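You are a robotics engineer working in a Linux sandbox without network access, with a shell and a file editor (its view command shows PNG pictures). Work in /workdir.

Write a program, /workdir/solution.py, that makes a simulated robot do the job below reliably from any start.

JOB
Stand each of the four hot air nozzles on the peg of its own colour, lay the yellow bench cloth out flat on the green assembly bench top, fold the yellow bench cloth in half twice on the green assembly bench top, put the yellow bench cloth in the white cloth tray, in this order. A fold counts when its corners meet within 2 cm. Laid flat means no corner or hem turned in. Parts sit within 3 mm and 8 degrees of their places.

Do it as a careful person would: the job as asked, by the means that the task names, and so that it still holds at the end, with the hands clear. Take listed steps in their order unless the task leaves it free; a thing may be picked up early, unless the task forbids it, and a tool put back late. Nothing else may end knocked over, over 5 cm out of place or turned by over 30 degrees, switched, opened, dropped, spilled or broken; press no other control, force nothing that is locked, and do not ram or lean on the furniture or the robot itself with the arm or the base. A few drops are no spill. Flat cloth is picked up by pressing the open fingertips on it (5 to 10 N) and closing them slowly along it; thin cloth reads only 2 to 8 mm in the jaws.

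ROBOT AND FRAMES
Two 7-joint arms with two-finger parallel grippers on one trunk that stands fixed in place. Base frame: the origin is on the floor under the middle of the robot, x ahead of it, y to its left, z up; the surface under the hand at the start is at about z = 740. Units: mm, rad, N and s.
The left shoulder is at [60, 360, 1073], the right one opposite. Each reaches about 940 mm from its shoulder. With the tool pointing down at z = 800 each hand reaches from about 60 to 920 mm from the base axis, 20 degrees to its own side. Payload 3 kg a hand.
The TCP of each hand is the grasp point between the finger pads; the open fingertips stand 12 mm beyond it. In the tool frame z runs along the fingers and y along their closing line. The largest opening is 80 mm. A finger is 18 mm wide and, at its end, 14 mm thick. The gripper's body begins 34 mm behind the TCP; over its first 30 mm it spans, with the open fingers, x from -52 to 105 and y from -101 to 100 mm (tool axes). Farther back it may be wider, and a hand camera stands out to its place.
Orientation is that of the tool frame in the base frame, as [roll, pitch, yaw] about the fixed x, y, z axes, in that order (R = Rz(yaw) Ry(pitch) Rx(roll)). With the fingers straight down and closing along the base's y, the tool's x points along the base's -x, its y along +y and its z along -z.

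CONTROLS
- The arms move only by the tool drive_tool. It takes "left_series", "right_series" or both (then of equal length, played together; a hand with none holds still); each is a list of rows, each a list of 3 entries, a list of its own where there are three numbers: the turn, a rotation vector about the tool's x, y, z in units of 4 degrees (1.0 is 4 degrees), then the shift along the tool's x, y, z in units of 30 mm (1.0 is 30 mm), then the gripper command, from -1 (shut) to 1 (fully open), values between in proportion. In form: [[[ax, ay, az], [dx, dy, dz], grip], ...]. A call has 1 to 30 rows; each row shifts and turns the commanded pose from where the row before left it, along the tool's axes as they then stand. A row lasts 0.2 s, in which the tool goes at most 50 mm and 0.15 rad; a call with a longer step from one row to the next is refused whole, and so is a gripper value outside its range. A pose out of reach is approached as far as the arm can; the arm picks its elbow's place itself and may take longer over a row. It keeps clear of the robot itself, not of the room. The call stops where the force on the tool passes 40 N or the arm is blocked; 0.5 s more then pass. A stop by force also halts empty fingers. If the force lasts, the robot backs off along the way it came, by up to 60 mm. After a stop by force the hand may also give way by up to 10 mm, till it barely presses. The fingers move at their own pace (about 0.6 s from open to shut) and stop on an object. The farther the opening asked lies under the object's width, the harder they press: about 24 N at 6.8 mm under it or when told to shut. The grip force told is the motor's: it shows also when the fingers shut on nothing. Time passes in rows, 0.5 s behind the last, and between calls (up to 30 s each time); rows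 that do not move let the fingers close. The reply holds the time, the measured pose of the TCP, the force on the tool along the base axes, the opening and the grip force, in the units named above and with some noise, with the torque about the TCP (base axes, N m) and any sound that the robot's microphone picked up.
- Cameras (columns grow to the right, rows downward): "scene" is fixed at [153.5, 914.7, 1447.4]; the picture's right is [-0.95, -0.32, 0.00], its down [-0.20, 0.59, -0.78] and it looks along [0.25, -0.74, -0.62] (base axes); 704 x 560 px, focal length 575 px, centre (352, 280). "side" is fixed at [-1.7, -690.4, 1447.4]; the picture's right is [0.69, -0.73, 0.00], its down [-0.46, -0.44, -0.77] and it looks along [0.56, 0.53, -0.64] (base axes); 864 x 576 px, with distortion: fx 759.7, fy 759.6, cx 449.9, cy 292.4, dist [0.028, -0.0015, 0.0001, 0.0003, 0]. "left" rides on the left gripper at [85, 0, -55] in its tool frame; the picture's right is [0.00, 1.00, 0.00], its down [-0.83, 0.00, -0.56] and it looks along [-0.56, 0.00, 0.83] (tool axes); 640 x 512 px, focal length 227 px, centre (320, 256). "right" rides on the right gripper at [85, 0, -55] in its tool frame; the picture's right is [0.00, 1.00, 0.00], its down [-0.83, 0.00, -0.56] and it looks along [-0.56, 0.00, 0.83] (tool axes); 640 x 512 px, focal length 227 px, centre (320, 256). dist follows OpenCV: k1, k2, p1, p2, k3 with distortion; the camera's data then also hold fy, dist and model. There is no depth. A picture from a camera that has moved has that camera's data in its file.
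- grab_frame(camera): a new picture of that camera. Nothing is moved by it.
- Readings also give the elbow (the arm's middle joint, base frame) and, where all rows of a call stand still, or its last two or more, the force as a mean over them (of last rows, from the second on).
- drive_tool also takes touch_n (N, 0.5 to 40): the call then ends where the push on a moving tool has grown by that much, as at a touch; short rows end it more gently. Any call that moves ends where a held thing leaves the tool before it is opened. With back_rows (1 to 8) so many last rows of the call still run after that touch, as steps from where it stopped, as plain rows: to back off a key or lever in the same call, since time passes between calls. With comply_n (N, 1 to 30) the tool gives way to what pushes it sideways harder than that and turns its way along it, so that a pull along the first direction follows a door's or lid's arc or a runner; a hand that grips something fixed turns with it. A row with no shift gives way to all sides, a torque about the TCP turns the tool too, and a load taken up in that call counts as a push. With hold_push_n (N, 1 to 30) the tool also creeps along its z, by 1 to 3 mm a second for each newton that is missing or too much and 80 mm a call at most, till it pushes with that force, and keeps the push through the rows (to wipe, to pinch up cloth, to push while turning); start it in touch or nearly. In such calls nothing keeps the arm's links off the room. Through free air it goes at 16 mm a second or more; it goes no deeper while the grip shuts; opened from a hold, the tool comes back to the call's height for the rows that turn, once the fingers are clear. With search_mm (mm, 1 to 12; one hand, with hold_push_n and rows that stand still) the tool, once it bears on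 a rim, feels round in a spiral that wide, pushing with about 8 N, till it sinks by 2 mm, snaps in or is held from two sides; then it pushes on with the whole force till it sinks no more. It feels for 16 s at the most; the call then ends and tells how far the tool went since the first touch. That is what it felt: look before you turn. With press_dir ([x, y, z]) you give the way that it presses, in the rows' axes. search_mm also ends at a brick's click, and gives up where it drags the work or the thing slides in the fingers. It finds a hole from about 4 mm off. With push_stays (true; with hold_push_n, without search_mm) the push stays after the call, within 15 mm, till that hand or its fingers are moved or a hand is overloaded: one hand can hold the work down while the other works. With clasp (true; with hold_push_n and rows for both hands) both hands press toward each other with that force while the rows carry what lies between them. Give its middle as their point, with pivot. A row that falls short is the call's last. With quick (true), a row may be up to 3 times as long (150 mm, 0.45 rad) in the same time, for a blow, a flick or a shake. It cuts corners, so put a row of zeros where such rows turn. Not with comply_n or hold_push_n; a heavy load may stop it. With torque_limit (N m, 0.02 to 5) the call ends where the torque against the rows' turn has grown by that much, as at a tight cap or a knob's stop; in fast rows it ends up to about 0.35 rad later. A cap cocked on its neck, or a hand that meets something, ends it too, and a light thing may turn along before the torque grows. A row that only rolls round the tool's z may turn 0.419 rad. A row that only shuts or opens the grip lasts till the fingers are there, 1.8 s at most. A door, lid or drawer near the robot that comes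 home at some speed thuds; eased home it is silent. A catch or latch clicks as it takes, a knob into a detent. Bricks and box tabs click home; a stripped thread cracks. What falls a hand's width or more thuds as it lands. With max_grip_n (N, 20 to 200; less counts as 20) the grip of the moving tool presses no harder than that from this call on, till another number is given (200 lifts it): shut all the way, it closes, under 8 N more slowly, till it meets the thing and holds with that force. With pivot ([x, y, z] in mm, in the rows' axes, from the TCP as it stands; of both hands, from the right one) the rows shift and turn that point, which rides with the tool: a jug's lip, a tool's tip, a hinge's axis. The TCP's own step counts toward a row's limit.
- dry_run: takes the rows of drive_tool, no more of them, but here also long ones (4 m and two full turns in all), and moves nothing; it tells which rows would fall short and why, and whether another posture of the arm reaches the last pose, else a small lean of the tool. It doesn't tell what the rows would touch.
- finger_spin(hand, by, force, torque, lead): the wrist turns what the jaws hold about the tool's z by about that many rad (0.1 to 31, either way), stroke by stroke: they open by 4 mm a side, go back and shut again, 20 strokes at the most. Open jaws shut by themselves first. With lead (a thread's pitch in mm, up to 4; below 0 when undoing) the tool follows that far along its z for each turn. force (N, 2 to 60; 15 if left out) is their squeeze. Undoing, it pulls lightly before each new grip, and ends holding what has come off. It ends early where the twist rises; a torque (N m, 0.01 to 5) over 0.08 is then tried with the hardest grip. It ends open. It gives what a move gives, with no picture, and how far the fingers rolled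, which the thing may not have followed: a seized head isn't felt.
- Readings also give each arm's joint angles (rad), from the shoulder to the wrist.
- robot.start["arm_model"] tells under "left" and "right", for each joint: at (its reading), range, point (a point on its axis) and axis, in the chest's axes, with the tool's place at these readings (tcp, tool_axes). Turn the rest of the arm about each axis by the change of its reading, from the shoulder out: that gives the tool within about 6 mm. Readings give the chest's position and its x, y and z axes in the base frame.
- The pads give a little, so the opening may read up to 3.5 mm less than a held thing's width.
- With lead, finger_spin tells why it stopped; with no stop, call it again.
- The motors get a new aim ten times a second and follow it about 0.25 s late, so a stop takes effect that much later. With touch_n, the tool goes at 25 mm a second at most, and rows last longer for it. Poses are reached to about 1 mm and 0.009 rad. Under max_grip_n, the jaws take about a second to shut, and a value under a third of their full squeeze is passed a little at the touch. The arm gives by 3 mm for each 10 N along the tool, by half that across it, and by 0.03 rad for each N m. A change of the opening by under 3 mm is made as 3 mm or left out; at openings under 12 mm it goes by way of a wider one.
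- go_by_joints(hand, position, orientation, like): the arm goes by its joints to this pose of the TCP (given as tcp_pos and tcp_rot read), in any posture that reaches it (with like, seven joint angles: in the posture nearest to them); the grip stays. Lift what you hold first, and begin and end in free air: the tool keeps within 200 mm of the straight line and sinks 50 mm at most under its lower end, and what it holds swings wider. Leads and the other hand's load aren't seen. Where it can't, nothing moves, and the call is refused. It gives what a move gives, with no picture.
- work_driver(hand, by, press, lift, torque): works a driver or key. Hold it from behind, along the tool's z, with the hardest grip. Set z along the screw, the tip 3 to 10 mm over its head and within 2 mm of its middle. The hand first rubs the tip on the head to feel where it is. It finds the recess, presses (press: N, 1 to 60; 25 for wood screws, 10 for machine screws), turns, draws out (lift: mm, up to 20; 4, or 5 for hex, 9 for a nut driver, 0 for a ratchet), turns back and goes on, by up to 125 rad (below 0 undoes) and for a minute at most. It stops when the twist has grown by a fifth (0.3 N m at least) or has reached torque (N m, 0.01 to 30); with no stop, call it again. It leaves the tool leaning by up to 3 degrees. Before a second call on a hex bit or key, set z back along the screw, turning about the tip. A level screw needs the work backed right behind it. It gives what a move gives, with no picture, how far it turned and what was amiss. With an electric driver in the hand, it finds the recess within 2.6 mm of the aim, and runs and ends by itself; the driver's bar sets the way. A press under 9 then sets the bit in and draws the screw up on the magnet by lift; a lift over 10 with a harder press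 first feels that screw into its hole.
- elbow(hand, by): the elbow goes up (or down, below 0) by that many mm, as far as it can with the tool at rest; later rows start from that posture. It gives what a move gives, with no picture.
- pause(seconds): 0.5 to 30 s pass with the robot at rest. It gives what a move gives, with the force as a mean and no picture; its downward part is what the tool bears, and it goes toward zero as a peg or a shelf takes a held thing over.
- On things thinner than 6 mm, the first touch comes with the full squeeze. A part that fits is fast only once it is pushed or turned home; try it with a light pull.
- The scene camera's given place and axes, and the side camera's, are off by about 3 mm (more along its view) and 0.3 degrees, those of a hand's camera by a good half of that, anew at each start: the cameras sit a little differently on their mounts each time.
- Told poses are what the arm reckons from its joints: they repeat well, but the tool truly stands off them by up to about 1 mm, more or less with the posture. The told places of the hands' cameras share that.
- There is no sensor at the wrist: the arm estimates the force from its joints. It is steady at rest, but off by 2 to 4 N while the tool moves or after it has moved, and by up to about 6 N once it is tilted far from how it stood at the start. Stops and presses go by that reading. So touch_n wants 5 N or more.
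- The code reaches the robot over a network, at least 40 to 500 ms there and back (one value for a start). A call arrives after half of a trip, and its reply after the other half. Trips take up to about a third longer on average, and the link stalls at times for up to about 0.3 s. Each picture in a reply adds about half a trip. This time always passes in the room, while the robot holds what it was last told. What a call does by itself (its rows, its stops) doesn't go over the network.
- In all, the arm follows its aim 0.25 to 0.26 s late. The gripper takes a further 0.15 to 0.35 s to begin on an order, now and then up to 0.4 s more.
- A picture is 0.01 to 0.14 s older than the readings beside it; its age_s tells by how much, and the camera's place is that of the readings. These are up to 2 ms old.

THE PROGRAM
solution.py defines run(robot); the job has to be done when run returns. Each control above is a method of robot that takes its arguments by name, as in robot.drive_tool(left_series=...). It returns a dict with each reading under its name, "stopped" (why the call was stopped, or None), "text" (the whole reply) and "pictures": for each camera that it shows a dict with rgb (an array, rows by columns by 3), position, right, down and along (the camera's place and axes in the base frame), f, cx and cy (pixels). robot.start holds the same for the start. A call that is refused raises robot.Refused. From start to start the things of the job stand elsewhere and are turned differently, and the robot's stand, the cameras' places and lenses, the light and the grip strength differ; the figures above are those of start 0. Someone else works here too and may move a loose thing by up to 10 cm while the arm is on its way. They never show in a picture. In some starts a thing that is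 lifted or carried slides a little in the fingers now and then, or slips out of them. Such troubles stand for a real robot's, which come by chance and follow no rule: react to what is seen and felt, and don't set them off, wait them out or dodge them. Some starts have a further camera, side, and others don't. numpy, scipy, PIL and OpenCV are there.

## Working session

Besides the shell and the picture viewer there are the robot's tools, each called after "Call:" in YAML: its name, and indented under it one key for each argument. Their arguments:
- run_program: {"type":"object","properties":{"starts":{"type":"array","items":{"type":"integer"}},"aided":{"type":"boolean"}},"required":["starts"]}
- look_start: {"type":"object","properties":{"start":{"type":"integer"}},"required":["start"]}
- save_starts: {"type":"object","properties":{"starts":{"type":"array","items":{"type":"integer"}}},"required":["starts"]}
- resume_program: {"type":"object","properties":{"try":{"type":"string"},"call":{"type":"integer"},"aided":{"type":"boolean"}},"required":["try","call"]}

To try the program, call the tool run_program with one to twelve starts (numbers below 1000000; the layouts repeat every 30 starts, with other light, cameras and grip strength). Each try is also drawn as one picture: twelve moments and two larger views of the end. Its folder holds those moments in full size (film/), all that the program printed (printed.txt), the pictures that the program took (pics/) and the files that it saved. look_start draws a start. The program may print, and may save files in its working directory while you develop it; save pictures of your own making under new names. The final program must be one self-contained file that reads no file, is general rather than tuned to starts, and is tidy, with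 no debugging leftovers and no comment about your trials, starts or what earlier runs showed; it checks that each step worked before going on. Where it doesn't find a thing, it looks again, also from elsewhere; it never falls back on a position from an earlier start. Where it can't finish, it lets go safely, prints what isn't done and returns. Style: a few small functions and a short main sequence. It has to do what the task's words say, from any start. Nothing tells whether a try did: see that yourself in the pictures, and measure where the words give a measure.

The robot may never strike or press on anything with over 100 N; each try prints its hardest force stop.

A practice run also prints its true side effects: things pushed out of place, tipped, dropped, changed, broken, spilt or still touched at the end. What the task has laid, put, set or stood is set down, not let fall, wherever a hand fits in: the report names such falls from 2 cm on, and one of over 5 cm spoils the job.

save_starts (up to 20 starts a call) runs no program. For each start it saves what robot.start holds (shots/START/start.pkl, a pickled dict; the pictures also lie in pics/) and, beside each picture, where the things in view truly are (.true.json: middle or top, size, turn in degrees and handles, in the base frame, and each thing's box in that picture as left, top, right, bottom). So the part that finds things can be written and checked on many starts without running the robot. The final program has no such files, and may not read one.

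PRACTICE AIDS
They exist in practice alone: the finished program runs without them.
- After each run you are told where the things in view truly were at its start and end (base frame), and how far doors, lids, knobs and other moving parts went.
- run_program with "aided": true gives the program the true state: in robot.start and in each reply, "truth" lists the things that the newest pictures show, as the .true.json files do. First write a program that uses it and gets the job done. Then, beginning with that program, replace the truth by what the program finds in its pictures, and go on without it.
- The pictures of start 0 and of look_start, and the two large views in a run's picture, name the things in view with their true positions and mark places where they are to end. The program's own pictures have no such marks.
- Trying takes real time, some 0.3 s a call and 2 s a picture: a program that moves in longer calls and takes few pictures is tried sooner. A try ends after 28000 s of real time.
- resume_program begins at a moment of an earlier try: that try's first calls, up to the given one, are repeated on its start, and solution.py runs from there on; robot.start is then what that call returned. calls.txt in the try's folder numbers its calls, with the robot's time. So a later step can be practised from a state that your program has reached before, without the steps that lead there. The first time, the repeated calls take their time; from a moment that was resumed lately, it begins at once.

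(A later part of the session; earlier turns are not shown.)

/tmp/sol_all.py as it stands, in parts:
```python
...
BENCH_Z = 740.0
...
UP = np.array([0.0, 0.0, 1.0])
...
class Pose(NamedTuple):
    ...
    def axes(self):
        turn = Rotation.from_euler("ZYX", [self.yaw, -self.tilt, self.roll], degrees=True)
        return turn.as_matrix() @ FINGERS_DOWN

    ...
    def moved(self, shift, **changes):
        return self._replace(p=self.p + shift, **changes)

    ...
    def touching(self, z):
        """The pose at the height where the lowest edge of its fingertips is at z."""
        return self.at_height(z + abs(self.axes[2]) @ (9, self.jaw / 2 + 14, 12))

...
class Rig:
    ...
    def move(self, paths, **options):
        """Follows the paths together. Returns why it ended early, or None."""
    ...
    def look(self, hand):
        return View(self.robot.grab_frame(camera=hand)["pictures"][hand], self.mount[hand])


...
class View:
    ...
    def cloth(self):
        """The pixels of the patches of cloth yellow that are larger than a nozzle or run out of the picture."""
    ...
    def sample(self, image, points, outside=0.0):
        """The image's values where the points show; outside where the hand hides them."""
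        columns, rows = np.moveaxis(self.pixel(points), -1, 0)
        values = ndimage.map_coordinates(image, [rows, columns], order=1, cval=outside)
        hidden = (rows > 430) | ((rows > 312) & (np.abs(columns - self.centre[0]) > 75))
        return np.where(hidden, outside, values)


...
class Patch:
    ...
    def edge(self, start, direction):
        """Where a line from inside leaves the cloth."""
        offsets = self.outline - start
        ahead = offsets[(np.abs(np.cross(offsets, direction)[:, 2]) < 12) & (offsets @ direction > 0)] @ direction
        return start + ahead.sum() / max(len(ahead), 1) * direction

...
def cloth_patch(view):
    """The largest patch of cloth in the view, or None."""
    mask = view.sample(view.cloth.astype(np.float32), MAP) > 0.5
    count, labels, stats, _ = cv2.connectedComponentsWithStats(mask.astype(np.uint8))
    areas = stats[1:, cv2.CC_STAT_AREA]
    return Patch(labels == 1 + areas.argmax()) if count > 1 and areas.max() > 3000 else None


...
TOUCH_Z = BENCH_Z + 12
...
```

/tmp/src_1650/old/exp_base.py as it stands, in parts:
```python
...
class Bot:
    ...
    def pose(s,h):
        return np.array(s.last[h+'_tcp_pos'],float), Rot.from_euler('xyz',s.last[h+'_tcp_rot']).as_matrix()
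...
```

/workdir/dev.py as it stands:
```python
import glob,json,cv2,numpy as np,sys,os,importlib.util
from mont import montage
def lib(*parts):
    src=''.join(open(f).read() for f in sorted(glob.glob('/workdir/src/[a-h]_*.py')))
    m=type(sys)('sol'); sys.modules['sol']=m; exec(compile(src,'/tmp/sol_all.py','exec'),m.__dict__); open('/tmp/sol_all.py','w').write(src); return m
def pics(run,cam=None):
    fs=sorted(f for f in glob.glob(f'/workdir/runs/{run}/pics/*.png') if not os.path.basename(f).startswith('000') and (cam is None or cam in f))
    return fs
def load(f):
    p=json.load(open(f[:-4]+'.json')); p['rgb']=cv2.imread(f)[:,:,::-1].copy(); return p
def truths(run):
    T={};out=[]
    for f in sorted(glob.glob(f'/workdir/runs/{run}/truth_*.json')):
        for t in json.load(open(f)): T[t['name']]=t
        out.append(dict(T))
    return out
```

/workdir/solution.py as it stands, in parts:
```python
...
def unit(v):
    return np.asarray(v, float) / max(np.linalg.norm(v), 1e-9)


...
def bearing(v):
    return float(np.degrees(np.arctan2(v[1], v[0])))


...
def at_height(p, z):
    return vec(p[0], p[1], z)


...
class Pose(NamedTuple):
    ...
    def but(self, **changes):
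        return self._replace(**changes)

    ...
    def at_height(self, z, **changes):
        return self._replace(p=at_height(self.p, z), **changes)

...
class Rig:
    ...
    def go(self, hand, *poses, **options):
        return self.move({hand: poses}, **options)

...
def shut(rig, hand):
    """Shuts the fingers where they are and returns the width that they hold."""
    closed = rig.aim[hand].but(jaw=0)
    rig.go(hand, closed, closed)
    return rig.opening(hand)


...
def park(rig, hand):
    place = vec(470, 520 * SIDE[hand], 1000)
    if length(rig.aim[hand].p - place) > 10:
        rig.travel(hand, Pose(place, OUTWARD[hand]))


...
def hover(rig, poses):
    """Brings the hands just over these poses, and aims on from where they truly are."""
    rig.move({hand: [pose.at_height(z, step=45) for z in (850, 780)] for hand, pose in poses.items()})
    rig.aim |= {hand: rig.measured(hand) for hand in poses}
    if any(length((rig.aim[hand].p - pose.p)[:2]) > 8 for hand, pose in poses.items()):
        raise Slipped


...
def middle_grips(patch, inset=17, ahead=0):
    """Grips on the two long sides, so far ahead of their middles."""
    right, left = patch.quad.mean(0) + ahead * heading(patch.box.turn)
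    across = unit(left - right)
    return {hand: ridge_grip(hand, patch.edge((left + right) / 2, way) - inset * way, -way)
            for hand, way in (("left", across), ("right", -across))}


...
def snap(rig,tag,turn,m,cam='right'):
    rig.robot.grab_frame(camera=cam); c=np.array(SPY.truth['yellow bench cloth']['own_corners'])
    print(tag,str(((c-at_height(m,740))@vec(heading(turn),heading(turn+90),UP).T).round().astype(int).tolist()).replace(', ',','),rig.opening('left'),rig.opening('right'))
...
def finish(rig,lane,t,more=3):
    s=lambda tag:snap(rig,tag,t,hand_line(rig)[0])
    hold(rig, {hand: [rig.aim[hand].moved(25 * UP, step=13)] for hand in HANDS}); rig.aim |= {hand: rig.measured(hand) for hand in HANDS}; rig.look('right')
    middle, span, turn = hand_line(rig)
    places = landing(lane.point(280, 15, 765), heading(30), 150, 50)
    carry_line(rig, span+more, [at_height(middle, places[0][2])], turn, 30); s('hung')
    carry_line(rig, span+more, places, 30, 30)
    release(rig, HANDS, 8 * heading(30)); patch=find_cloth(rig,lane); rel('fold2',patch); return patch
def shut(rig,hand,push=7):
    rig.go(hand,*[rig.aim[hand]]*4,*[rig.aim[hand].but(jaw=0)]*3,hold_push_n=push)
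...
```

```bash
cd /workdir && cat > src/x41.py <<'EOF'
def walk(rig,lane,patch,n=4,jaw=40,stop=14,push=7,more=3,inset=12,ljaw=40,first=12):
    G=middle_grips(patch,inset); l=middle_grips(patch,12)['left'].pose.but(jaw=ljaw); r=G['right'].pose.but(jaw=jaw); way=unit(l.p-r.p); t=bearing(way)-90; m=(l.p+r.p)/2
    s=lambda tag:snap(rig,tag,t,m)
    park(rig,'left')
    for k,p in enumerate(np.linspace(l.p-(first-12)*way,r.p,n)):
        g=r.but(p=p)
        if k==0: hover(rig,{'right':g})
        else:
            q=rig.aim['right'].at_height(761); rig.go('right',q,q.but(jaw=jaw),g.at_height(764,step=16),g.at_height(764)); s('over')
        rig.go('right',g.at_height(759,step=8))
        a=rig.aim['right']; rig.go('right',*[a]*4,*[a.but(jaw=stop if k<n-1 else 0)]*3,hold_push_n=push); s(f'shut{k}')
    hover(rig,{'left':l}); rig.go('left',l.at_height(760,step=8)); shut(rig,'left'); s('both')
    return finish(rig,lane,t,more)
EOF
cat mk6.sh; rm -rf lock/*; ./mk6.sh "x7 x21 x32 x41" "V=[(walk,dict())]"; python3 -c "import ast;ast.parse(open('solution.py').read())"; cat pf.py
```

```text
#!/bin/sh
# mk6.sh "x7 x14 x15" "extra"
cd /workdir; cat src/[a-h]_*.py src/dbg.py > solution.py; for x in $1; do cat src/$x.py >> solution.py; done; printf "%b\n" "$2" >> solution.py; python3 -m py_compile solution.py; date
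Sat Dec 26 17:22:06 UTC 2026
# python3 pf.py RUNS n [y0,y1,x0,x1] scale : last n right-camera pictures of each run, cropped
from dev import *
I=[];L=[];n=int(sys.argv[2]); y0,y1,x0,x1=eval(sys.argv[3]) if len(sys.argv)>3 else (200,440,230,410); sc=float(sys.argv[4]) if len(sys.argv)>4 else 1.6
cam=os.environ.get('CAM','right')
for run in sys.argv[1].split(','):
    run=os.path.basename(glob.glob(f'runs/{run}*')[0])
    for f in [f for f in pics(run) if cam in os.path.basename(f)][-n:]:
        im=cv2.imread(f)[y0:y1,x0:x1].astype(np.float32); im=(255*(im/255)**0.6).astype(np.uint8)
        I.append(cv2.resize(im,None,fx=sc,fy=sc,interpolation=cv2.INTER_CUBIC)); L.append(run[:3]+' '+os.path.basename(f)[:5])
montage(I,'view/a.png',int(os.environ.get('COLS',n)),labels=L)
```

Call:
resume_program:
  try: "088_start3"
  call: 94
  aided: true

```text
start 3: the program ran to its end; ended at 290 s after 34 calls; force stops 0; side effects: none; picture: runs/124_start3/film.png
truly, at the start (base frame, mm): fine nozzle middle [532.0, -395.0, 769.0], turned 90.0 degrees; small nozzle middle [430.0, -433.0, 751.0], turned 159.0 degrees; medium nozzle middle [526.0, -256.0, 769.0], turned -178.0 degrees; wide nozzle middle [398.0, -306.0, 752.0], turned 128.0 degrees; yellow bench cloth middle [518.0, 77.0, 763.0], its own corners [[576.0, 89.0, 741.0], [587.0, 11.0, 757.0], [440.0, 18.0, 742.0], [519.0, 198.0, 741.0]], 16% lying open; green assembly bench top top [700.0, 60.0, 740.0], turned -90.0 degrees; white cloth tray top [596.0, 397.0, 744.0], turned 88.0 degrees; nozzle rack middle [585.0, -300.0, 760.0], turned -90.0 degrees; nozzle panel middle [535.0, -300.0, 744.0], turned -90.0 degrees; cloth tray middle [596.0, 397.0, 755.0], turned -92.0 degrees
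truly, at the end (base frame, mm): fine nozzle middle [532.0, -395.0, 769.0], turned 90.0 degrees; small nozzle middle [430.0, -433.0, 751.0], turned 159.0 degrees; medium nozzle middle [526.0, -256.0, 769.0], turned -178.0 degrees; wide nozzle middle [398.0, -306.0, 752.0], turned 128.0 degrees; yellow bench cloth middle [581.0, 54.0, 748.0], its own corners [[507.0, -18.0, 759.0], [514.0, -30.0, 741.0], [585.0, -68.0, 741.0], [599.0, -72.0, 742.0]], 32% lying open; green assembly bench top top [700.0, 60.0, 740.0], turned -90.0 degrees; white cloth tray top [596.0, 397.0, 744.0], turned 88.0 degrees; nozzle panel middle [535.0, -300.0, 744.0], turned -90.0 degrees; nozzle rack middle [585.0, -300.0, 760.0], turned -90.0 degrees
walk {}
shut0 [[-147,-87,1],[150,-93,3],[151,-94,8],[-144,-90,3]] 79.7 14.0
over [[-148,-88,1],[150,-93,3],[151,-94,8],[-145,-90,3]] 79.7 40.2
shut1 [[-147,-87,1],[150,-91,4],[146,-88,9],[-140,-84,4]] 79.7 14.3
over [[-148,-88,1],[150,-91,4],[147,-88,9],[-141,-85,4]] 79.7 40.5
shut2 [[-146,-87,2],[149,-92,4],[138,-91,9],[-125,-92,5]] 79.7 14.3
over [[-146,-87,2],[149,-92,4],[138,-91,8],[-126,-92,5]] 79.7 39.7
shut3 [[-146,-89,1],[144,-95,3],[126,-104,8],[-114,-101,3]] 79.7 9.5
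both [[-145,-85,1],[145,-86,4],[126,-96,8],[-115,-99,3]] 4.1 9.5
hung [[-42,-15,1],[47,-22,1],[14,-85,46],[-16,-95,62]] 4.1 9.5
fold2 [234. 213. -65.] [[-28,45,19],[-27,31,1],[22,-33,1],[33,-43,2]] meet [15, 23, 81, 94, 95, 108]
```

```bash
cd /workdir && CAM=right COLS=5 python3 pf.py 124 10 130,440,170,470 1.0
```

```text
(no output)
```

View /workdir/view/a.png

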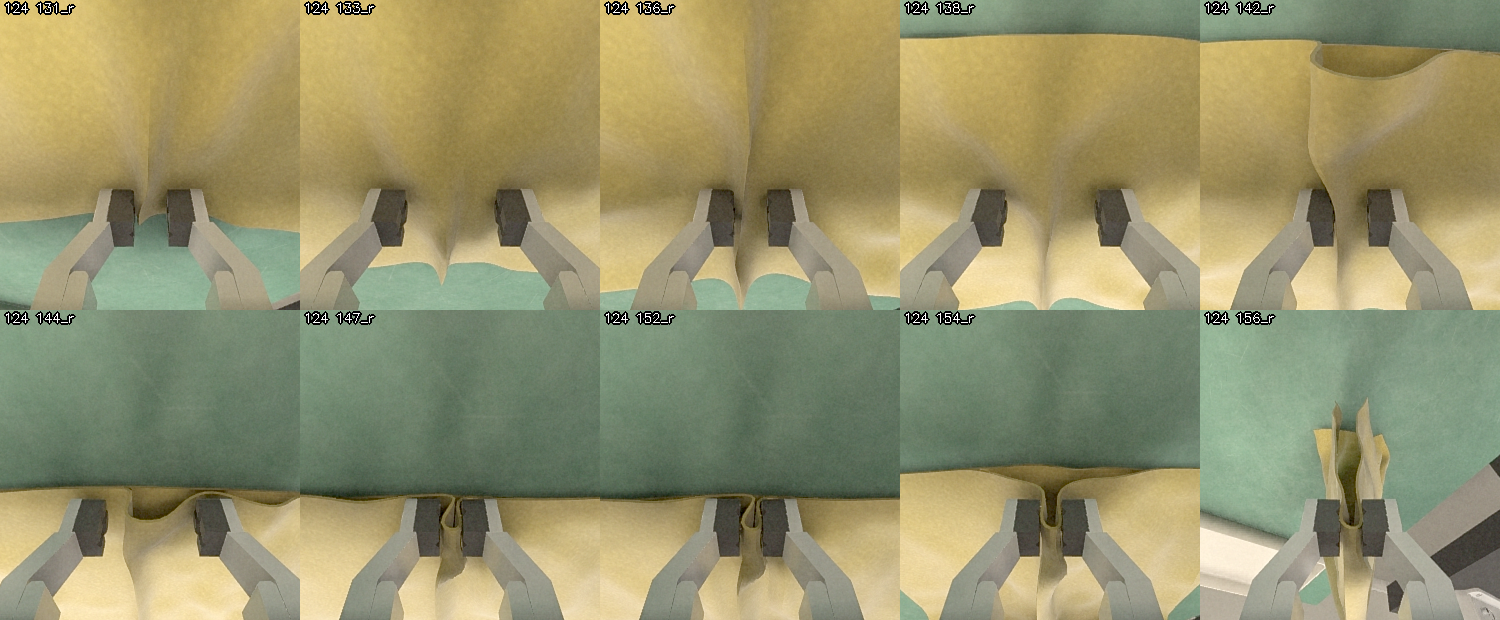

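```bash
cd /workdir && cat > src/x42.py <<'EOF'
def peel2(rig,lane,patch,d=98,D=25,b=7,tilt=28,jaw=40,more=-1,rise=6,over=0):
    l=middle_grips(patch,12)['left'].pose.but(jaw=jaw); e=middle_grips(patch,0)['right'].pose.but(jaw=jaw); way=unit(l.p-e.p); t=bearing(way)-90; m=(l.p+e.p)/2
    s=lambda tag:snap(rig,tag,t,m)
    u=l.but(tilt=tilt); u=u.but(p=e.p+d*way-u.axes@(9,0,12)); u=u.at_height(u.touching(BENCH_Z).p[2])
    u=u.but(p=at_height(u.p,BENCH_Z+9*np.sin(np.radians(tilt))+12*np.cos(np.radians(tilt))))
    hover(rig,{'left':u,'right':e.moved(-25*way)})
    rig.go('left',u.moved(8*UP,step=8),touch_n=12); shut(rig,'left'); s('upper')
    a=rig.aim['left']; rig.go('left',a.moved(rise*UP,step=6),a.moved(rise*UP+D*way,step=8))
    rig.go('right',e.at_height(775)); s('back')
    P=cloth_patch(rig.look('right')); edge=P.edge(e.p+15*way,-way); print('edge',((edge-e.p)@way).round(1))
    g=e.but(p=at_height(edge+(b-9)*way,TOUCH_Z))
    rig.go('right',g.at_height(759,step=8)); s('at'); shut(rig,'right'); s('lower')
    rig.go('right',rig.aim['right'].moved(2*UP))
    rig.go('left',a.moved(rise*UP-over*way,step=8)); s('fore')
    q=rig.aim['left']; rig.go('left',q.but(jaw=20),q.but(jaw=20),q.moved(22*UP,jaw=20,step=12),l.at_height(780,step=25),l.at_height(760,step=8)); s('left'); shut(rig,'left')
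    return finish(rig,lane,t,more)
EOF
rm -rf lock/*; ./mk6.sh "x7 x21 x32 x42" "V=[(peel2,dict())]"
```

```text
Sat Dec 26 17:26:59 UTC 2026
```

Call:
resume_program:
  try: "088_start3"
  call: 94
  aided: true

```text
start 3: the program ran to its end; ended at 282 s after 27 calls; force stops 0; side effects: none; picture: runs/125_start3/film.png
truly, at the start (base frame, mm): fine nozzle middle [532.0, -395.0, 769.0], turned 90.0 degrees; small nozzle middle [430.0, -433.0, 751.0], turned 159.0 degrees; medium nozzle middle [526.0, -256.0, 769.0], turned -178.0 degrees; wide nozzle middle [398.0, -306.0, 752.0], turned 128.0 degrees; yellow bench cloth middle [518.0, 77.0, 763.0], its own corners [[576.0, 89.0, 741.0], [587.0, 11.0, 757.0], [440.0, 18.0, 742.0], [519.0, 198.0, 741.0]], 16% lying open; green assembly bench top top [700.0, 60.0, 740.0], turned -90.0 degrees; white cloth tray top [596.0, 397.0, 744.0], turned 88.0 degrees; nozzle rack middle [585.0, -300.0, 760.0], turned -90.0 degrees; nozzle panel middle [535.0, -300.0, 744.0], turned -90.0 degrees; cloth tray middle [596.0, 397.0, 755.0], turned -92.0 degrees
truly, at the end (base frame, mm): fine nozzle middle [532.0, -395.0, 769.0], turned 90.0 degrees; small nozzle middle [430.0, -433.0, 751.0], turned 159.0 degrees; medium nozzle middle [526.0, -256.0, 769.0], turned -178.0 degrees; wide nozzle middle [398.0, -306.0, 752.0], turned 128.0 degrees; yellow bench cloth middle [597.0, 41.0, 745.0], its own corners [[590.0, -84.0, 748.0], [592.0, -84.0, 741.0], [576.0, -72.0, 741.0], [602.0, -77.0, 748.0]], 26% lying open; green assembly bench top top [700.0, 60.0, 740.0], turned -90.0 degrees; white cloth tray top [596.0, 397.0, 744.0], turned 88.0 degrees; nozzle panel middle [535.0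, -300.0, 744.0], turned -90.0 degrees; nozzle rack middle [585.0, -300.0, 760.0], turned -90.0 degrees
peel2 {}
upper [[-146,-87,2],[149,-94,4],[138,-94,8],[-130,-94,4]] 2.4 40.0
back [[-146,-87,2],[149,-94,4],[118,-94,8],[-119,-90,5]] 2.4 40.0
edge 5.5
at [[-146,-87,2],[149,-94,4],[118,-94,8],[-119,-90,5]] 2.4 40.0
lower [[-128,-99,1],[131,-103,4],[104,-102,9],[-107,-96,5]] 2.4 2.7
fore [[-128,-99,1],[131,-103,4],[104,-102,9],[-107,-96,5]] 2.4 2.7
left [[-128,-99,1],[131,-103,4],[104,-102,8],[-107,-96,5]] 39.7 2.7
hung [[-14,-90,46],[6,-100,47],[13,-79,36],[-17,-92,66]] 3.5 2.7
fold2 [215. 159. -60.] [[-2,-4,8],[-1,-5,1],[-8,13,1],[12,-4,8]] meet [7, 14, 14, 20, 20, 27]
```

```bash
cd /workdir && CAM=right COLS=5 python3 pf.py 125 10 160,440,170,470 1.0
```

```text
(no output)
```

View /workdir/view/a.png

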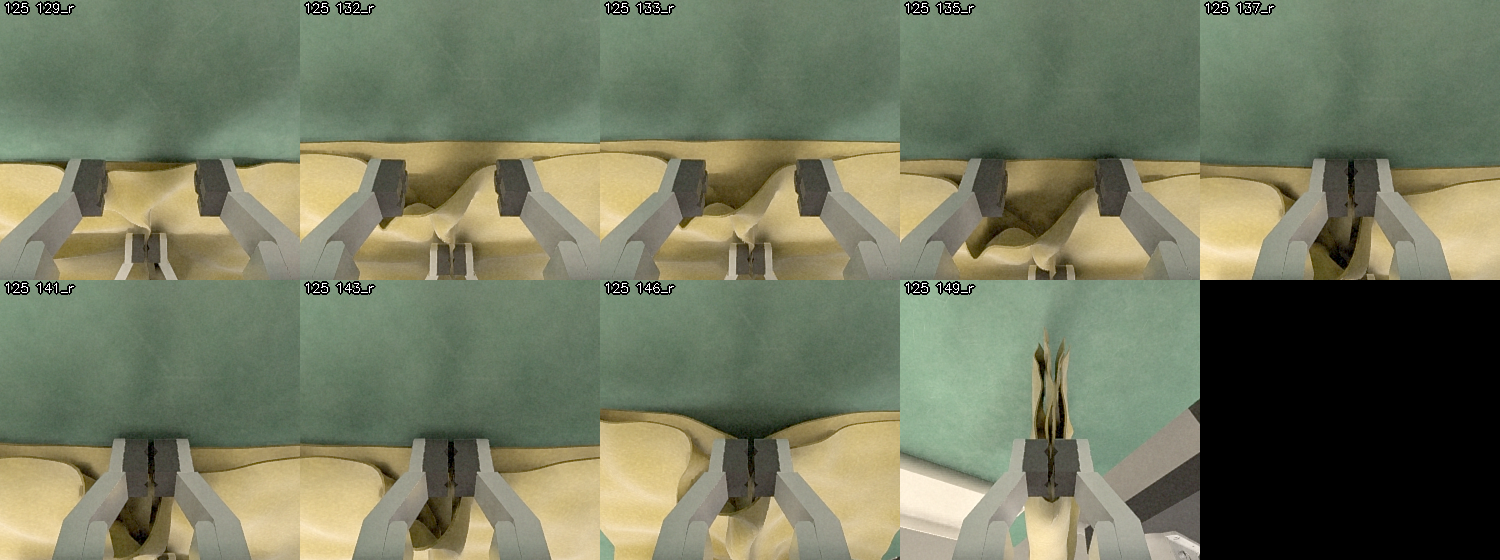

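```bash
cd /workdir && for r in 112 113 115 116 117; do cat runs/${r}_*/printed.txt | cut -c1-260; done; CAM=right COLS=6 python3 pf.py 115 6 230,440,220,420 1.25
```

```text
fold3 {}
at [[-148,-89,1],[150,-94,3],[151,-97,8],[-146,-93,3]] 35.6 35.9
peeled [[-146,-88,1],[148,-92,3],[148,-94,8],[-140,-92,3]] 35.6 35.9
got [[-139,-92,1],[137,-99,3],[136,-102,6],[-126,-98,2]] 35.6 3.8
hung [[-6,-91,39],[2,-97,39],[11,-95,46],[-14,-91,51]] 1.6 1.9
fold2 [212. 162. -57.] [[-5,2,5],[-4,-4,1],[6,-2,1],[3,4,8]] meet [7, 9, 10, 11, 12, 13]
fold3 {'mode': 'pinch'}
at [[-147,-89,1],[150,-95,3],[151,-97,8],[-145,-93,3]] 35.6 35.9
first 2.4
peeled [[-143,-90,1],[146,-96,3],[125,-109,7],[-129,-95,4]] 35.6 36.2
got [[-144,-89,1],[146,-97,3],[125,-109,7],[-129,-96,4]] 35.6 2.2
hung [[-87,-2,2],[90,-1,5],[6,-88,46],[-3,-86,48]] 1.6 2.2
fold2 [261. 208. -57.] [[-67,56,1],[73,82,1],[0,-71,1],[-6,-67,5]] meet [8, 138, 143, 144, 170, 170]
fold4 {}
first [[-147,-89,1],[147,-96,3],[134,-107,7],[-126,-102,2]] 35.6 1.9
back [[-147,-89,1],[146,-96,3],[130,-108,7],[-125,-101,3]] 35.6 1.9
open [[-147,-89,1],[147,-96,3],[131,-106,8],[-127,-99,4]] 35.6 35.4
got [[-135,-95,1],[134,-101,3],[122,-109,7],[-119,-102,3]] 35.6 2.7
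hung [[7,-109,44],[14,-115,47],[20,-104,50],[-12,-99,51]] 1.4 2.7
fold2 [213. 157. -59.] [[-7,-3,4],[0,-6,1],[11,-3,1],[-4,12,7]] meet [9, 11, 15, 19, 19, 22]
fold5 {}
open [[-143,-90,1],[147,-95,3],[132,-105,8],[-129,-97,3]] 35.6 35.6
got [[-143,-90,1],[146,-96,3],[131,-106,6],[-128,-98,3]] 35.6 2.2
free [[-143,-90,1],[147,-95,3],[131,-106,8],[-129,-97,4]] 35.6 24.0
regrip [[-143,-90,1],[147,-95,3],[131,-106,8],[-129,-97,4]] 35.6 1.9
hung [[-85,-10,1],[89,-8,5],[9,-93,44],[-17,-93,48]] 1.6 1.9
fold2 [248. 220. -62.] [[-74,50,2],[74,88,1],[1,-70,1],[-1,-67,6]] meet [6, 138, 142, 153, 172, 174]
fold5 {'regrip': False, 'back': 9, 'first': 6, 'tilt': 25}
open [[-145,-89,1],[147,-95,3],[131,-107,8],[-131,-100,3]] 35.6 35.9
got [[-144,-89,1],[147,-95,3],[131,-108,7],[-128,-100,3]] 35.6 2.2
hung [[-84,-11,2],[85,-9,5],[7,-95,45],[-17,-94,47]] 1.6 2.2
fold2 [253. 222. -60.] [[-70,61,14],[63,84,1],[6,-75,1],[0,-69,5]] meet [9, 135, 148, 156, 166, 169]
```

```bash
cd /workdir && cat > src/x43.py <<'EOF'
def edged(e,place,tilt,z):
    g=e.but(tilt=tilt); return g.but(p=at_height(place,z)-g.axes@(9,0,12))
def peel3(rig,lane,patch,first=6,back=20,b=4,tilt=20,jaw=40,more=2,j2=14,deep=26,drag=17,dpush=5):
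    l=middle_grips(patch,12)['left'].pose.but(jaw=jaw); e=middle_grips(patch,0)['right'].pose.but(jaw=jaw); way=unit(l.p-e.p); t=bearing(way)-90; m=(l.p+e.p)/2
    s=lambda tag:snap(rig,tag,t,m)
    hover(rig,{'left':l,'right':e.moved(first*way)})
    edge=lambda:cloth_patch(rig.look('right')).edge(e.p+15*way,-way)
    e0=at_height(edge(),TOUCH_Z); r=e.but(p=e0+first*way)
    rig.move({'left':[l.at_height(760,step=8)],'right':[r.at_height(760,step=8)]},touch_n=12)
    shut(rig,'right'); s('upper')
    p=r.at_height(760,jaw=0,step=6); q=p.moved(back*way)
    rig.go('right',p,q,*[q.but(jaw=jaw)]*2,edged(e,e0+(b+3)*way,tilt,749).but(step=10)); s('back')
    e1=edge(); print('edges',((e0-e.p)@way).round(1),((e1-e.p)@way).round(1))
    rig.go('right',edged(e,e1+b*way,tilt,745)); shut(rig,'right'); s('lower'); shut(rig,'left')
    a=rig.aim['right'].moved(3*UP); g=e.but(p=at_height(e1+deep*way,759),jaw=j2,step=8)
    rig.go('right',a,a.but(jaw=j2),a.but(jaw=j2),g); s('over')
    a=rig.aim['right']; z=a.moved(-drag*way,step=4); rig.go('right',*[a]*4,z,z,hold_push_n=dpush); s('dragged'); print(rig.reading['left_force'],rig.reading['right_force'])
    rig.go('right',*[rig.aim['right'].but(jaw=0)]*3,hold_push_n=dpush); s('got')
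    return finish(rig,lane,t,more)
EOF
rm -rf lock/*; ./mk6.sh "x7 x21 x32 x43" "V=[(peel3,dict())]"
```

```text
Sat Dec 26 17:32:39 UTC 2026
```

Call:
resume_program:
  try: "088_start3"
  call: 94
  aided: true

```text
start 3: the program ran to its end; ended at 247 s after 8 calls; force stops 0; side effects: bench cloth is still touched; picture: runs/126_start3/film.png
truly, at the start (base frame, mm): fine nozzle middle [532.0, -395.0, 769.0], turned 90.0 degrees; small nozzle middle [430.0, -433.0, 751.0], turned 159.0 degrees; medium nozzle middle [526.0, -256.0, 769.0], turned -178.0 degrees; wide nozzle middle [398.0, -306.0, 752.0], turned 128.0 degrees; yellow bench cloth middle [518.0, 77.0, 763.0], its own corners [[576.0, 89.0, 741.0], [587.0, 11.0, 757.0], [440.0, 18.0, 742.0], [519.0, 198.0, 741.0]], 16% lying open; green assembly bench top top [700.0, 60.0, 740.0], turned -90.0 degrees; white cloth tray top [596.0, 397.0, 744.0], turned 88.0 degrees; nozzle rack middle [585.0, -300.0, 760.0], turned -90.0 degrees; nozzle panel middle [535.0, -300.0, 744.0], turned -90.0 degrees; cloth tray middle [596.0, 397.0, 755.0], turned -92.0 degrees
truly, at the end (base frame, mm): fine nozzle middle [532.0, -395.0, 769.0], turned 90.0 degrees; small nozzle middle [430.0, -433.0, 751.0], turned 159.0 degrees; medium nozzle middle [526.0, -256.0, 769.0], turned -178.0 degrees; wide nozzle middle [398.0, -306.0, 752.0], turned 128.0 degrees; yellow bench cloth middle [550.0, 44.0, 743.0], its own corners [[472.0, -112.0, 742.0], [725.0, 28.0, 743.0], [712.0, 9.0, 748.0], [490.0, -108.0, 745.0]], 50% lying open; green assembly bench top top [700.0, 60.0, 740.0], turned -90.0 degrees; white cloth tray top [596.0, 397.0, 744.0], turned 88.0 degrees; nozzle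 rack middle [585.0, -300.0, 760.0], turned -90.0 degrees; nozzle panel middle [535.0, -300.0, 744.0], turned -90.0 degrees; cloth tray middle [596.0, 397.0, 755.0], turned -92.0 degrees
peel3 {}
upper [[-143,-91,1],[146,-97,3],[132,-107,7],[-124,-104,2]] 39.7 3.0
back [[-143,-90,2],[146,-97,3],[125,-107,8],[-126,-96,5]] 39.7 40.0
  e1=edge(); print('edges',((e0-e.p)@way).round(1),((e1-e.p)@way).round(1))
  File "solution.py", line 1446, in <lambda>
    edge=lambda:cloth_patch(rig.look('right')).edge(e.p+15*way,-way)
                ^^^^^^^^^^^^^^^^^^^^^^^^^^^^^^^^^^^
AttributeError: 'NoneType' object has no attribute 'edge'
```

```bash
cd /workdir && CAM=right COLS=5 python3 pf.py 126 10 240,420,220,420 1.5
```

```text
(no output)
```

View /workdir/view/a.png

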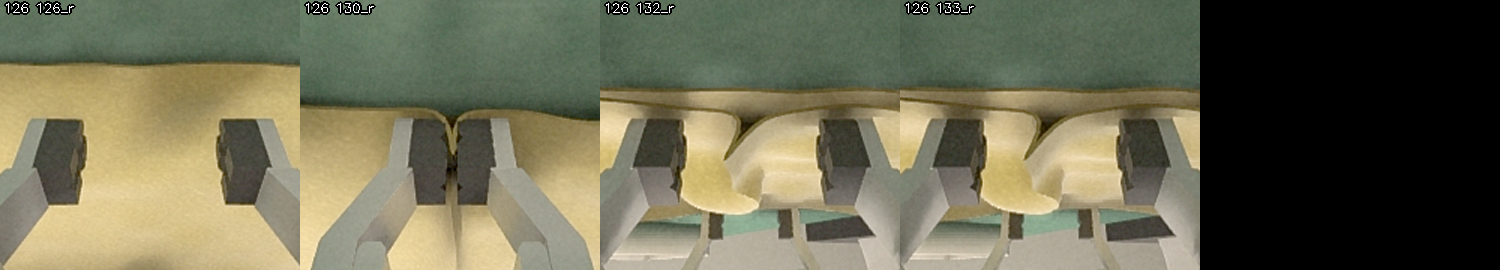

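```bash
cd /workdir && cat src/d_cloth_see.py
```

```text
# ---------------------------------------------------------------- finding the cloth and the tray

CLOTH_LONG, CLOTH_SHORT = 420.0, 300.0
TRAY_LONG, TRAY_SHORT, TRAY_RIM_Z, TRAY_FLOOR_Z = 285.0, 215.0, 770.0, 744.0
MAP_ORIGIN = vec(200, -450, BENCH_Z + 2)
MAP = MAP_ORIGIN + np.moveaxis(np.indices((850, 1100, 1))[..., 0], 0, -1)


class Box(NamedTuple):
    long: float
    short: float
    turn: float


class Patch:
    """The cloth as it shows on the bench: its cells and its outline, both a millimetre apart."""

    def __init__(self, mask):
        columns, rows = cv2.findContours(mask.astype(np.uint8), cv2.RETR_EXTERNAL, cv2.CHAIN_APPROX_NONE)[0][0][:, 0].T
        outline = ndimage.gaussian_filter1d(MAP[rows, columns], 1.5, axis=0, mode="wrap")
        run = np.cumsum(np.linalg.norm(outline - np.roll(outline, 1, 0), axis=1))
        self.outline = outline[np.searchsorted(run, np.arange(run[-1]))]
        self.cells = MAP[mask]
        self.middle = self.cells.mean(0)
        self.share = len(self.cells) / (CLOTH_LONG * CLOTH_SHORT)

    @cached_property
    def box(self):
        """The smallest rectangle round the cloth, with the bearing of its long side."""
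        _, (first, second), turn = cv2.minAreaRect(self.outline[:, :2].astype(np.float32))
        return Box(max(first, second), min(first, second), wrap(turn + 90 * (second > first), 0, 180))

    def extreme(self, direction):
        reach = self.outline @ direction
        return self.outline[reach > reach.max() - 1].mean(0)

    @cached_property
    def quad(self):
        """The outermost places towards the box's four corners, as [near, far] by [right, left]."""
        return vec(*([self.extreme(heading(self.box.turn + angle)) for angle in end] for end in ((-135, 135), (-45, 45))))

    def bluntness(self, corner):
        """How far a corner lies inside the point where the two sides next to it would meet."""
        ways = [way * np.sign((corner - self.middle) @ way) for way in (heading(self.box.turn), heading(self.box.turn + 90))]
        reaches = [(self.edge(corner - 55 * one - 55 * other, one) - corner) @ one for one, other in (ways, ways[::-1])]
        return sum(reaches) / np.sqrt(2)

    def edge(self, start, direction):
        """Where a line from inside leaves the cloth."""
        offsets = self.outline - start
        ahead = offsets[(np.abs(np.cross(offsets, direction)[:, 2]) < 12) & (offsets @ direction > 0)] @ direction
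        return start + ahead.sum() / max(len(ahead), 1) * direction

    def sharpest(self, index):
        """The index of the outline's most pointed place near this one."""
        before, here, after = (self.outline.take(index + np.arange(-12, 13) + shift, 0, mode="wrap") for shift in (-25, 0, 25))
        return (index - 12 + np.linalg.norm(before + after - 2 * here, axis=1).argmax()) % len(self.outline)

    def legs(self, index):
        """The ways that the outline takes from its point of this index, forwards and backwards."""
        return [unit(np.subtract(*self.outline.take(index + way * np.array([50, 8]), 0, mode="wrap"))) for way in (1, -1)]

    def sides(self):
        """Each side's flaw as a straight, whole hem, its bearing from the middle, and its ends for the right and left hand."""
        (near_right, near_left), (far_right, far_left) = self.quad
        for direction, right, left in ((0, far_right, far_left), (180, near_right, near_left),
                                       (90, near_left, far_left), (-90, far_right, near_right)):
            gaps = np.linalg.norm(np.linspace(right, left, 20)[:, None] - self.outline, axis=-1).min(1)
            whole = CLOTH_LONG if direction % 180 else CLOTH_SHORT
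            out = heading(self.box.turn + direction)
            ends = [end + 0.7 * np.clip(self.bluntness(end) - 3, 0, 20) * out for end in (right, left)]
            yield gaps.max() + abs(length(left - right) - (whole - 5)), direction, *ends

    def flaps(self):
        """Where something may be turned in: the edge, the way out there and the flap's depth."""
        for turn, whole, count in ((self.box.turn, CLOTH_LONG, 2), (self.box.turn + 90, CLOTH_SHORT, 3)):
            way, offsets = heading(turn), self.cells @ heading(turn + 90)
            for offset in np.linspace(offsets.min() + 32, offsets.max() - 32, count):
                strip = self.cells[np.abs(offsets - offset) < 1]
                first, last = strip[np.argsort(strip @ way)[[0, -1]]]
                if length(last - first) < whole - 15:
                    yield from ((first, -way, 26), (last, way, 26))
        yield from self.ears()

    def ears(self):
        for corner, angle in zip(self.quad.reshape(4, 3), (-135, 135, -45, 45)):
            if 7 < self.bluntness(corner) < 50:
                yield corner, heading(self.box.turn + angle), max(self.bluntness(corner), 18)

    def is_flat(self):
        taut = self.box.long > CLOTH_LONG - 2 and all(flaw < 13 for flaw, *_ in self.sides())
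        return taut and self.is_folded(0) and not any(self.flaps())

    def is_folded(self, folds):
        """Whether the outline is that of the cloth lying flat after so many folds, with nothing turned in or astray."""
        long, short = (CLOTH_LONG, CLOTH_SHORT, CLOTH_LONG / 2, CLOTH_SHORT / 2)[folds:folds + 2]
        lengths = np.linalg.norm(self.quad[1] - self.quad[0], axis=-1)
        widths = np.linalg.norm(self.quad[:, 1] - self.quad[:, 0], axis=-1)
        full = lengths.min() > long - 15 and widths.min() > short - 15 and self.share > 0.965 / 2 ** folds
        return full and self.box.long < long + 18 and self.box.short < short + (15, 13, 14)[folds]


def cloth_patch(view):
    """The largest patch of cloth in the view, or None."""
    mask = view.sample(view.cloth.astype(np.float32), MAP) > 0.5
    count, labels, stats, _ = cv2.connectedComponentsWithStats(mask.astype(np.uint8))
    areas = stats[1:, cv2.CC_STAT_AREA]
    return Patch(labels == 1 + areas.argmax()) if count > 1 and areas.max() > 3000 else None


class Tray(NamedTuple):
    """The tray's middle and the bearing of its long side."""
    x: float
    y: float
    turn: float

    def point(self, x, y, z):
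        return vec(self.x, self.y, z) + x * heading(self.turn) + y * heading(self.turn + 90)

    def holds(self, patch):
        """Whether the cloth lies inside the rim and still has the size that two folds gave it."""
        offsets = (patch.outline - self.point(0, 0, 0)) @ vec(heading(self.turn), heading(self.turn + 90)).T
        inside = (np.abs(offsets) < (TRAY_LONG / 2 + 4, TRAY_SHORT / 2 + 4)).all()
        return inside and patch.share > 0.235 and patch.box.long < CLOTH_LONG / 2 + 20 and patch.box.short < CLOTH_SHORT / 2 + 16

    def rim(self, margin=0.0):
        """Places all round the rim, so far outside it."""
        corners = vec([1, 1], [1, -1], [-1, -1], [-1, 1], [1, 1]) * (TRAY_LONG / 2 + margin, TRAY_SHORT / 2 + margin)
        local = np.concatenate([np.linspace(a, b, 24, endpoint=False) for a, b in zip(corners, corners[1:])])
        return vec(self.x, self.y, TRAY_RIM_Z) + local @ vec(heading(self.turn), heading(self.turn + 90))


def fit_tray(view):
    """The tray, if the view shows a white rim of its size with darker or coloured things outside."""
    red, green, blue = np.moveaxis(view.logs, -1, 0)
    level = np.median(red[view.bench]) if view.bench.any() else np.inf
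    white = np.clip(np.minimum.reduce([red - level - 0.35, red - green + 0.13, blue - green + 0.35]) / 0.1, -1, 1)

    def score(guesses, margins=(4, 12)):
        rims = vec(*([Tray(*guess).rim(sign * margin) for sign in (-1, 1) for margin in margins] for guess in guesses))
        inside, outside = np.split(view.sample(white, rims), 2, axis=1)
        return (inside - outside).mean((1, 2)) / 2

    _, _, stats, middles = cv2.connectedComponentsWithStats((white > 0).astype(np.uint8))
    places = view.on_level(middles[1:][stats[1:, cv2.CC_STAT_AREA] > 3000], TRAY_RIM_Z)
    guesses = [(x + dx, y + dy, turn) for x, y, _ in places for dx, dy in product((-30, 0, 30), repeat=2) for turn in range(-90, 90, 15)]
    if not guesses:
        return None
    rough, _ = climb(lambda g: score(g, (8, 20, 35)), vec(*guesses), vec(20, 20, 8), -np.inf, np.inf)
    best, match = climb(score, rough[None], vec(8, 8, 3), -np.inf, np.inf)
    return Tray(best[0], best[1], wrap(best[2], 0, 180)) if match > 0.55 else None
```

```bash
cd /workdir && python3 - <<'EOF'
s=open('src/x43.py').read()
s=s.replace("edge=lambda:cloth_patch(rig.look('right')).edge(e.p+15*way,-way)","edge=lambda:hem_at(rig,e.p,way)")
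s=s.replace("def peel3(rig,lane,patch,first=6,back=20","""def hem_at(rig,p,way):
    v=rig.look('right'); line=at_height(p,741.5)+np.arange(-25,35,0.5)[:,None]*way
    return line[np.argmax(v.sample(v.cloth.astype(np.float32),line)>0.5)]
def peel3(rig,lane,patch,first=6,back=27""")
s=s.replace("edged(e,e0+(b+3)*way,tilt,749).but(step=10)); s('back')","q.moved(14*UP,jaw=jaw,step=10),e.but(p=e0+10*way).at_height(775)); s('back')")
s=s.replace("rig.go('right',edged(e,e1+b*way,tilt,745));","rig.go('right',edged(e,e1+b*way,tilt,757).but(step=14),edged(e,e1+b*way,tilt,745).but(step=6)); s('at');")
s=s.replace("deep=26,drag=17","deep=26,drag=19")
open('src/x43.py','w').write(s)
EOF
rm -rf lock/*; ./mk6.sh "x7 x21 x32 x43" "V=[(peel3,dict())]"
```

```text
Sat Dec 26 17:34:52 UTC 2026
```

Call:
resume_program:
  try: "088_start3"
  call: 94
  aided: true

```text
start 3: the program ran to its end; ended at 284 s after 28 calls; force stops 0; side effects: none; picture: runs/127_start3/film.png
truly, at the start (base frame, mm): fine nozzle middle [532.0, -395.0, 769.0], turned 90.0 degrees; small nozzle middle [430.0, -433.0, 751.0], turned 159.0 degrees; medium nozzle middle [526.0, -256.0, 769.0], turned -178.0 degrees; wide nozzle middle [398.0, -306.0, 752.0], turned 128.0 degrees; yellow bench cloth middle [518.0, 77.0, 763.0], its own corners [[576.0, 89.0, 741.0], [587.0, 11.0, 757.0], [440.0, 18.0, 742.0], [519.0, 198.0, 741.0]], 16% lying open; green assembly bench top top [700.0, 60.0, 740.0], turned -90.0 degrees; white cloth tray top [596.0, 397.0, 744.0], turned 88.0 degrees; nozzle rack middle [585.0, -300.0, 760.0], turned -90.0 degrees; nozzle panel middle [535.0, -300.0, 744.0], turned -90.0 degrees; cloth tray middle [596.0, 397.0, 755.0], turned -92.0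 degrees
truly, at the end (base frame, mm): fine nozzle middle [532.0, -395.0, 769.0], turned 90.0 degrees; small nozzle middle [430.0, -433.0, 751.0], turned 159.0 degrees; medium nozzle middle [526.0, -256.0, 769.0], turned -178.0 degrees; wide nozzle middle [398.0, -306.0, 752.0], turned 128.0 degrees; yellow bench cloth middle [558.0, 64.0, 751.0], its own corners [[446.0, 0.0, 744.0], [520.0, 120.0, 741.0], [614.0, -88.0, 741.0], [585.0, -81.0, 742.0]], 34% lying open; green assembly bench top top [700.0, 60.0, 740.0], turned -90.0 degrees; white cloth tray top [596.0, 397.0, 744.0], turned 88.0 degrees; nozzle panel middle [535.0, -300.0, 744.0], turned -90.0 degrees; nozzle rack middle [585.0, -300.0, 760.0], turned -90.0 degrees
peel3 {}
upper [[-143,-91,1],[147,-96,3],[132,-107,7],[-122,-103,2]] 39.7 3.0
back [[-143,-89,2],[144,-96,3],[121,-107,7],[-124,-94,4]] 39.7 39.7
edges 4.5 15.0
at [[-143,-89,1],[144,-96,3],[122,-106,7],[-124,-94,4]] 39.7 40.0
lower [[-143,-89,1],[143,-96,4],[113,-109,6],[-117,-97,3]] 39.7 3.2
over [[-143,-83,2],[142,-87,4],[112,-97,13],[-117,-88,6]] 2.2 14.3
dragged [[-146,-83,1],[145,-87,4],[118,-100,8],[-123,-89,5]] 2.2 14.3
[-0.8, -0.6, 5.1] [-1.6, 2.8, 5.0]
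got [[-146,-83,1],[145,-87,4],[115,-101,8],[-123,-90,4]] 2.2 3.2
hung [[-79,3,2],[82,6,5],[-1,-108,60],[-14,-90,47]] 2.2 3.2
fold2 [277. 228. -60.] [[-77,58,4],[47,125,1],[26,-102,1],[4,-81,2]] meet [30, 141, 161, 190, 211, 228]
```

```bash
cd /workdir && CAM=right COLS=5 python3 pf.py 127 10 240,420,220,420 1.5
```

```text
(no output)
```

View /workdir/view/a.png

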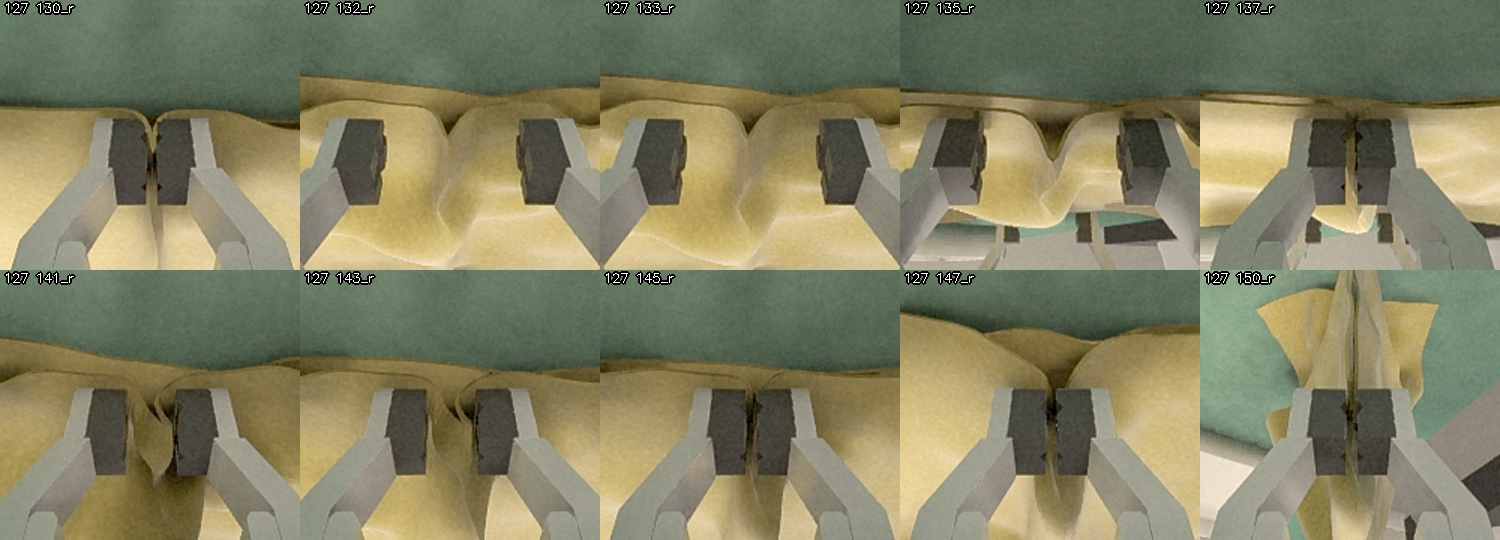

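```bash
cd /workdir && cat > src/x44.py <<'EOF'
def hem_at(rig,p,way,offs=(-27,27)):
    v=rig.look('right'); s=np.arange(-25,45,0.5); out=[]
    for o in offs:
        line=at_height(p,741.5)+s[:,None]*way+o*np.cross(UP,way); out.append(s[np.argmax(v.sample(v.cloth.astype(np.float32),line)>0.5)])
    print('hem',out,end=' '); return at_height(p+max(out)*way,TOUCH_Z)
def peel4(rig,lane,patch,first=6,back=50,b=8,jaw=40,more=2,spring=7,over=4,j2=22):
    l=middle_grips(patch,12)['left'].pose.but(jaw=jaw); e=middle_grips(patch,0)['right'].pose.but(jaw=jaw); way=unit(l.p-e.p); t=bearing(way)-90; m=(l.p+e.p)/2
    s=lambda tag:snap(rig,tag,t,m)
    hover(rig,{'right':e.moved(first*way)})
    e0=hem_at(rig,e.p,way); r=e.but(p=e0+first*way)
    rig.go('right',r.at_height(760,step=8),touch_n=12)
    shut(rig,'right')
    q=r.moved(back*way,jaw=0,step=12).at_height(759)
    rig.go('right',r.at_height(770,jaw=0,step=8),q.at_height(770),q,*[q.but(jaw=26)]*2,q.at_height(780,jaw=26),e.but(p=e0+8*way).at_height(780))
    e1=hem_at(rig,e.p,way); g=e.but(p=e1+(b-9)*way)
    rig.go('right',g.at_height(759,step=8)); s('at'); shut(rig,'right'); s('lower')
    a=g.at_height(757,jaw=0); q=q.moved(-spring*way)
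    rig.go('right',a,*[a.but(jaw=26)]*2,a.at_height(782,jaw=26,step=13),q.at_height(782,jaw=32,step=25),q.at_height(758,jaw=32,step=8)); s('again')
    q=q.at_height(758); rig.go('right',q,q,q.at_height(778),r.moved(-over*way,jaw=0,step=12).at_height(778)); s('fore')
    g=e.but(p=e1+7*way,jaw=j2)
    hover(rig,{'left':l}); rig.go('left',l.at_height(760,step=8))
    a=rig.aim['right'].at_height(768); rig.go('right',a,*[a.but(jaw=j2)]*2,g.at_height(759,step=5)); s('over')
    shut(rig,'right',5); s('got'); shut(rig,'left')
    return finish(rig,lane,t,more)
EOF
rm -rf lock/*; ./mk6.sh "x7 x21 x32 x44" "V=[(peel4,dict())]"
```

```text
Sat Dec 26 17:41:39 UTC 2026
```

Call:
resume_program:
  try: "088_start3"
  call: 94
  aided: true

```text
start 3: the program ran to its end; ended at 281 s after 22 calls; force stops 0; side effects: bench cloth is still touched; picture: runs/128_start3/film.png
truly, at the start (base frame, mm): fine nozzle middle [532.0, -395.0, 769.0], turned 90.0 degrees; small nozzle middle [430.0, -433.0, 751.0], turned 159.0 degrees; medium nozzle middle [526.0, -256.0, 769.0], turned -178.0 degrees; wide nozzle middle [398.0, -306.0, 752.0], turned 128.0 degrees; yellow bench cloth middle [518.0, 77.0, 763.0], its own corners [[576.0, 89.0, 741.0], [587.0, 11.0, 757.0], [440.0, 18.0, 742.0], [519.0, 198.0, 741.0]], 16% lying open; green assembly bench top top [700.0, 60.0, 740.0], turned -90.0 degrees; white cloth tray top [596.0, 397.0, 744.0], turned 88.0 degrees; nozzle rack middle [585.0, -300.0, 760.0], turned -90.0 degrees; nozzle panel middle [535.0, -300.0, 744.0], turned -90.0 degrees; cloth tray middle [596.0, 397.0, 755.0], turned -92.0 degrees
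truly, at the end (base frame, mm): fine nozzle middle [532.0, -395.0, 769.0], turned 90.0 degrees; small nozzle middle [430.0, -433.0, 751.0], turned 159.0 degrees; medium nozzle middle [526.0, -256.0, 769.0], turned -178.0 degrees; wide nozzle middle [398.0, -306.0, 752.0], turned 128.0 degrees; yellow bench cloth middle [569.0, 6.0, 751.0], its own corners [[520.0, -137.0, 742.0], [718.0, -26.0, 743.0], [692.0, -47.0, 749.0], [550.0, -120.0, 746.0]], 39% lying open; green assembly bench top top [700.0, 60.0, 740.0], turned -90.0 degrees; white cloth tray top [596.0, 397.0, 744.0], turned 88.0 degrees; nozzle rack middle [585.0, -300.0, 760.0], turned -90.0 degrees; nozzle panel middle [535.0, -300.0, 744.0], turned -90.0 degrees; cloth tray middle [596.0, 397.0, 755.0], turned -92.0 degrees
peel4 {}
hem [np.float64(3.5), np.float64(3.0)] hem [np.float64(6.0), np.float64(8.0)] at [[-144,-91,1],[147,-96,4],[106,-103,6],[-106,-95,6]] 79.7 40.0
lower [[-128,-99,1],[130,-104,3],[98,-108,7],[-98,-100,4]] 79.7 2.7
again [[-130,-98,1],[133,-103,4],[101,-107,8],[-102,-99,4]] 79.7 31.6
fore [[-135,-123,2],[132,-127,3],[99,-137,10],[-101,-131,5]] 79.7 3.8
over [[-135,-123,2],[132,-127,4],[99,-137,10],[-102,-129,4]] 39.7 21.9
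got [[-119,-133,2],[118,-136,4],[86,-142,9],[-85,-135,6]] 39.7 4.3
hand: [rig.aim[hand].moved(25 * UP, step=13)] for hand in HANDS}); rig.aim |= {hand: rig.measured(hand) for hand in HANDS}; rig.look('right')
    ~~~~^^^^^^^^^^^^^^^^^^^^^^^^^^^^^^^^^^^^^^^^^^^^^^^^^^^^^^^^^^^^^^^^^^^^^^^^
  File "solution.py", line 938, in hold
    raise Slipped
<run_path>.Slipped
```

```bash
cd /workdir && CAM=right COLS=5 python3 pf.py 128 10 220,420,210,430 1.35
```

```text
(no output)
```

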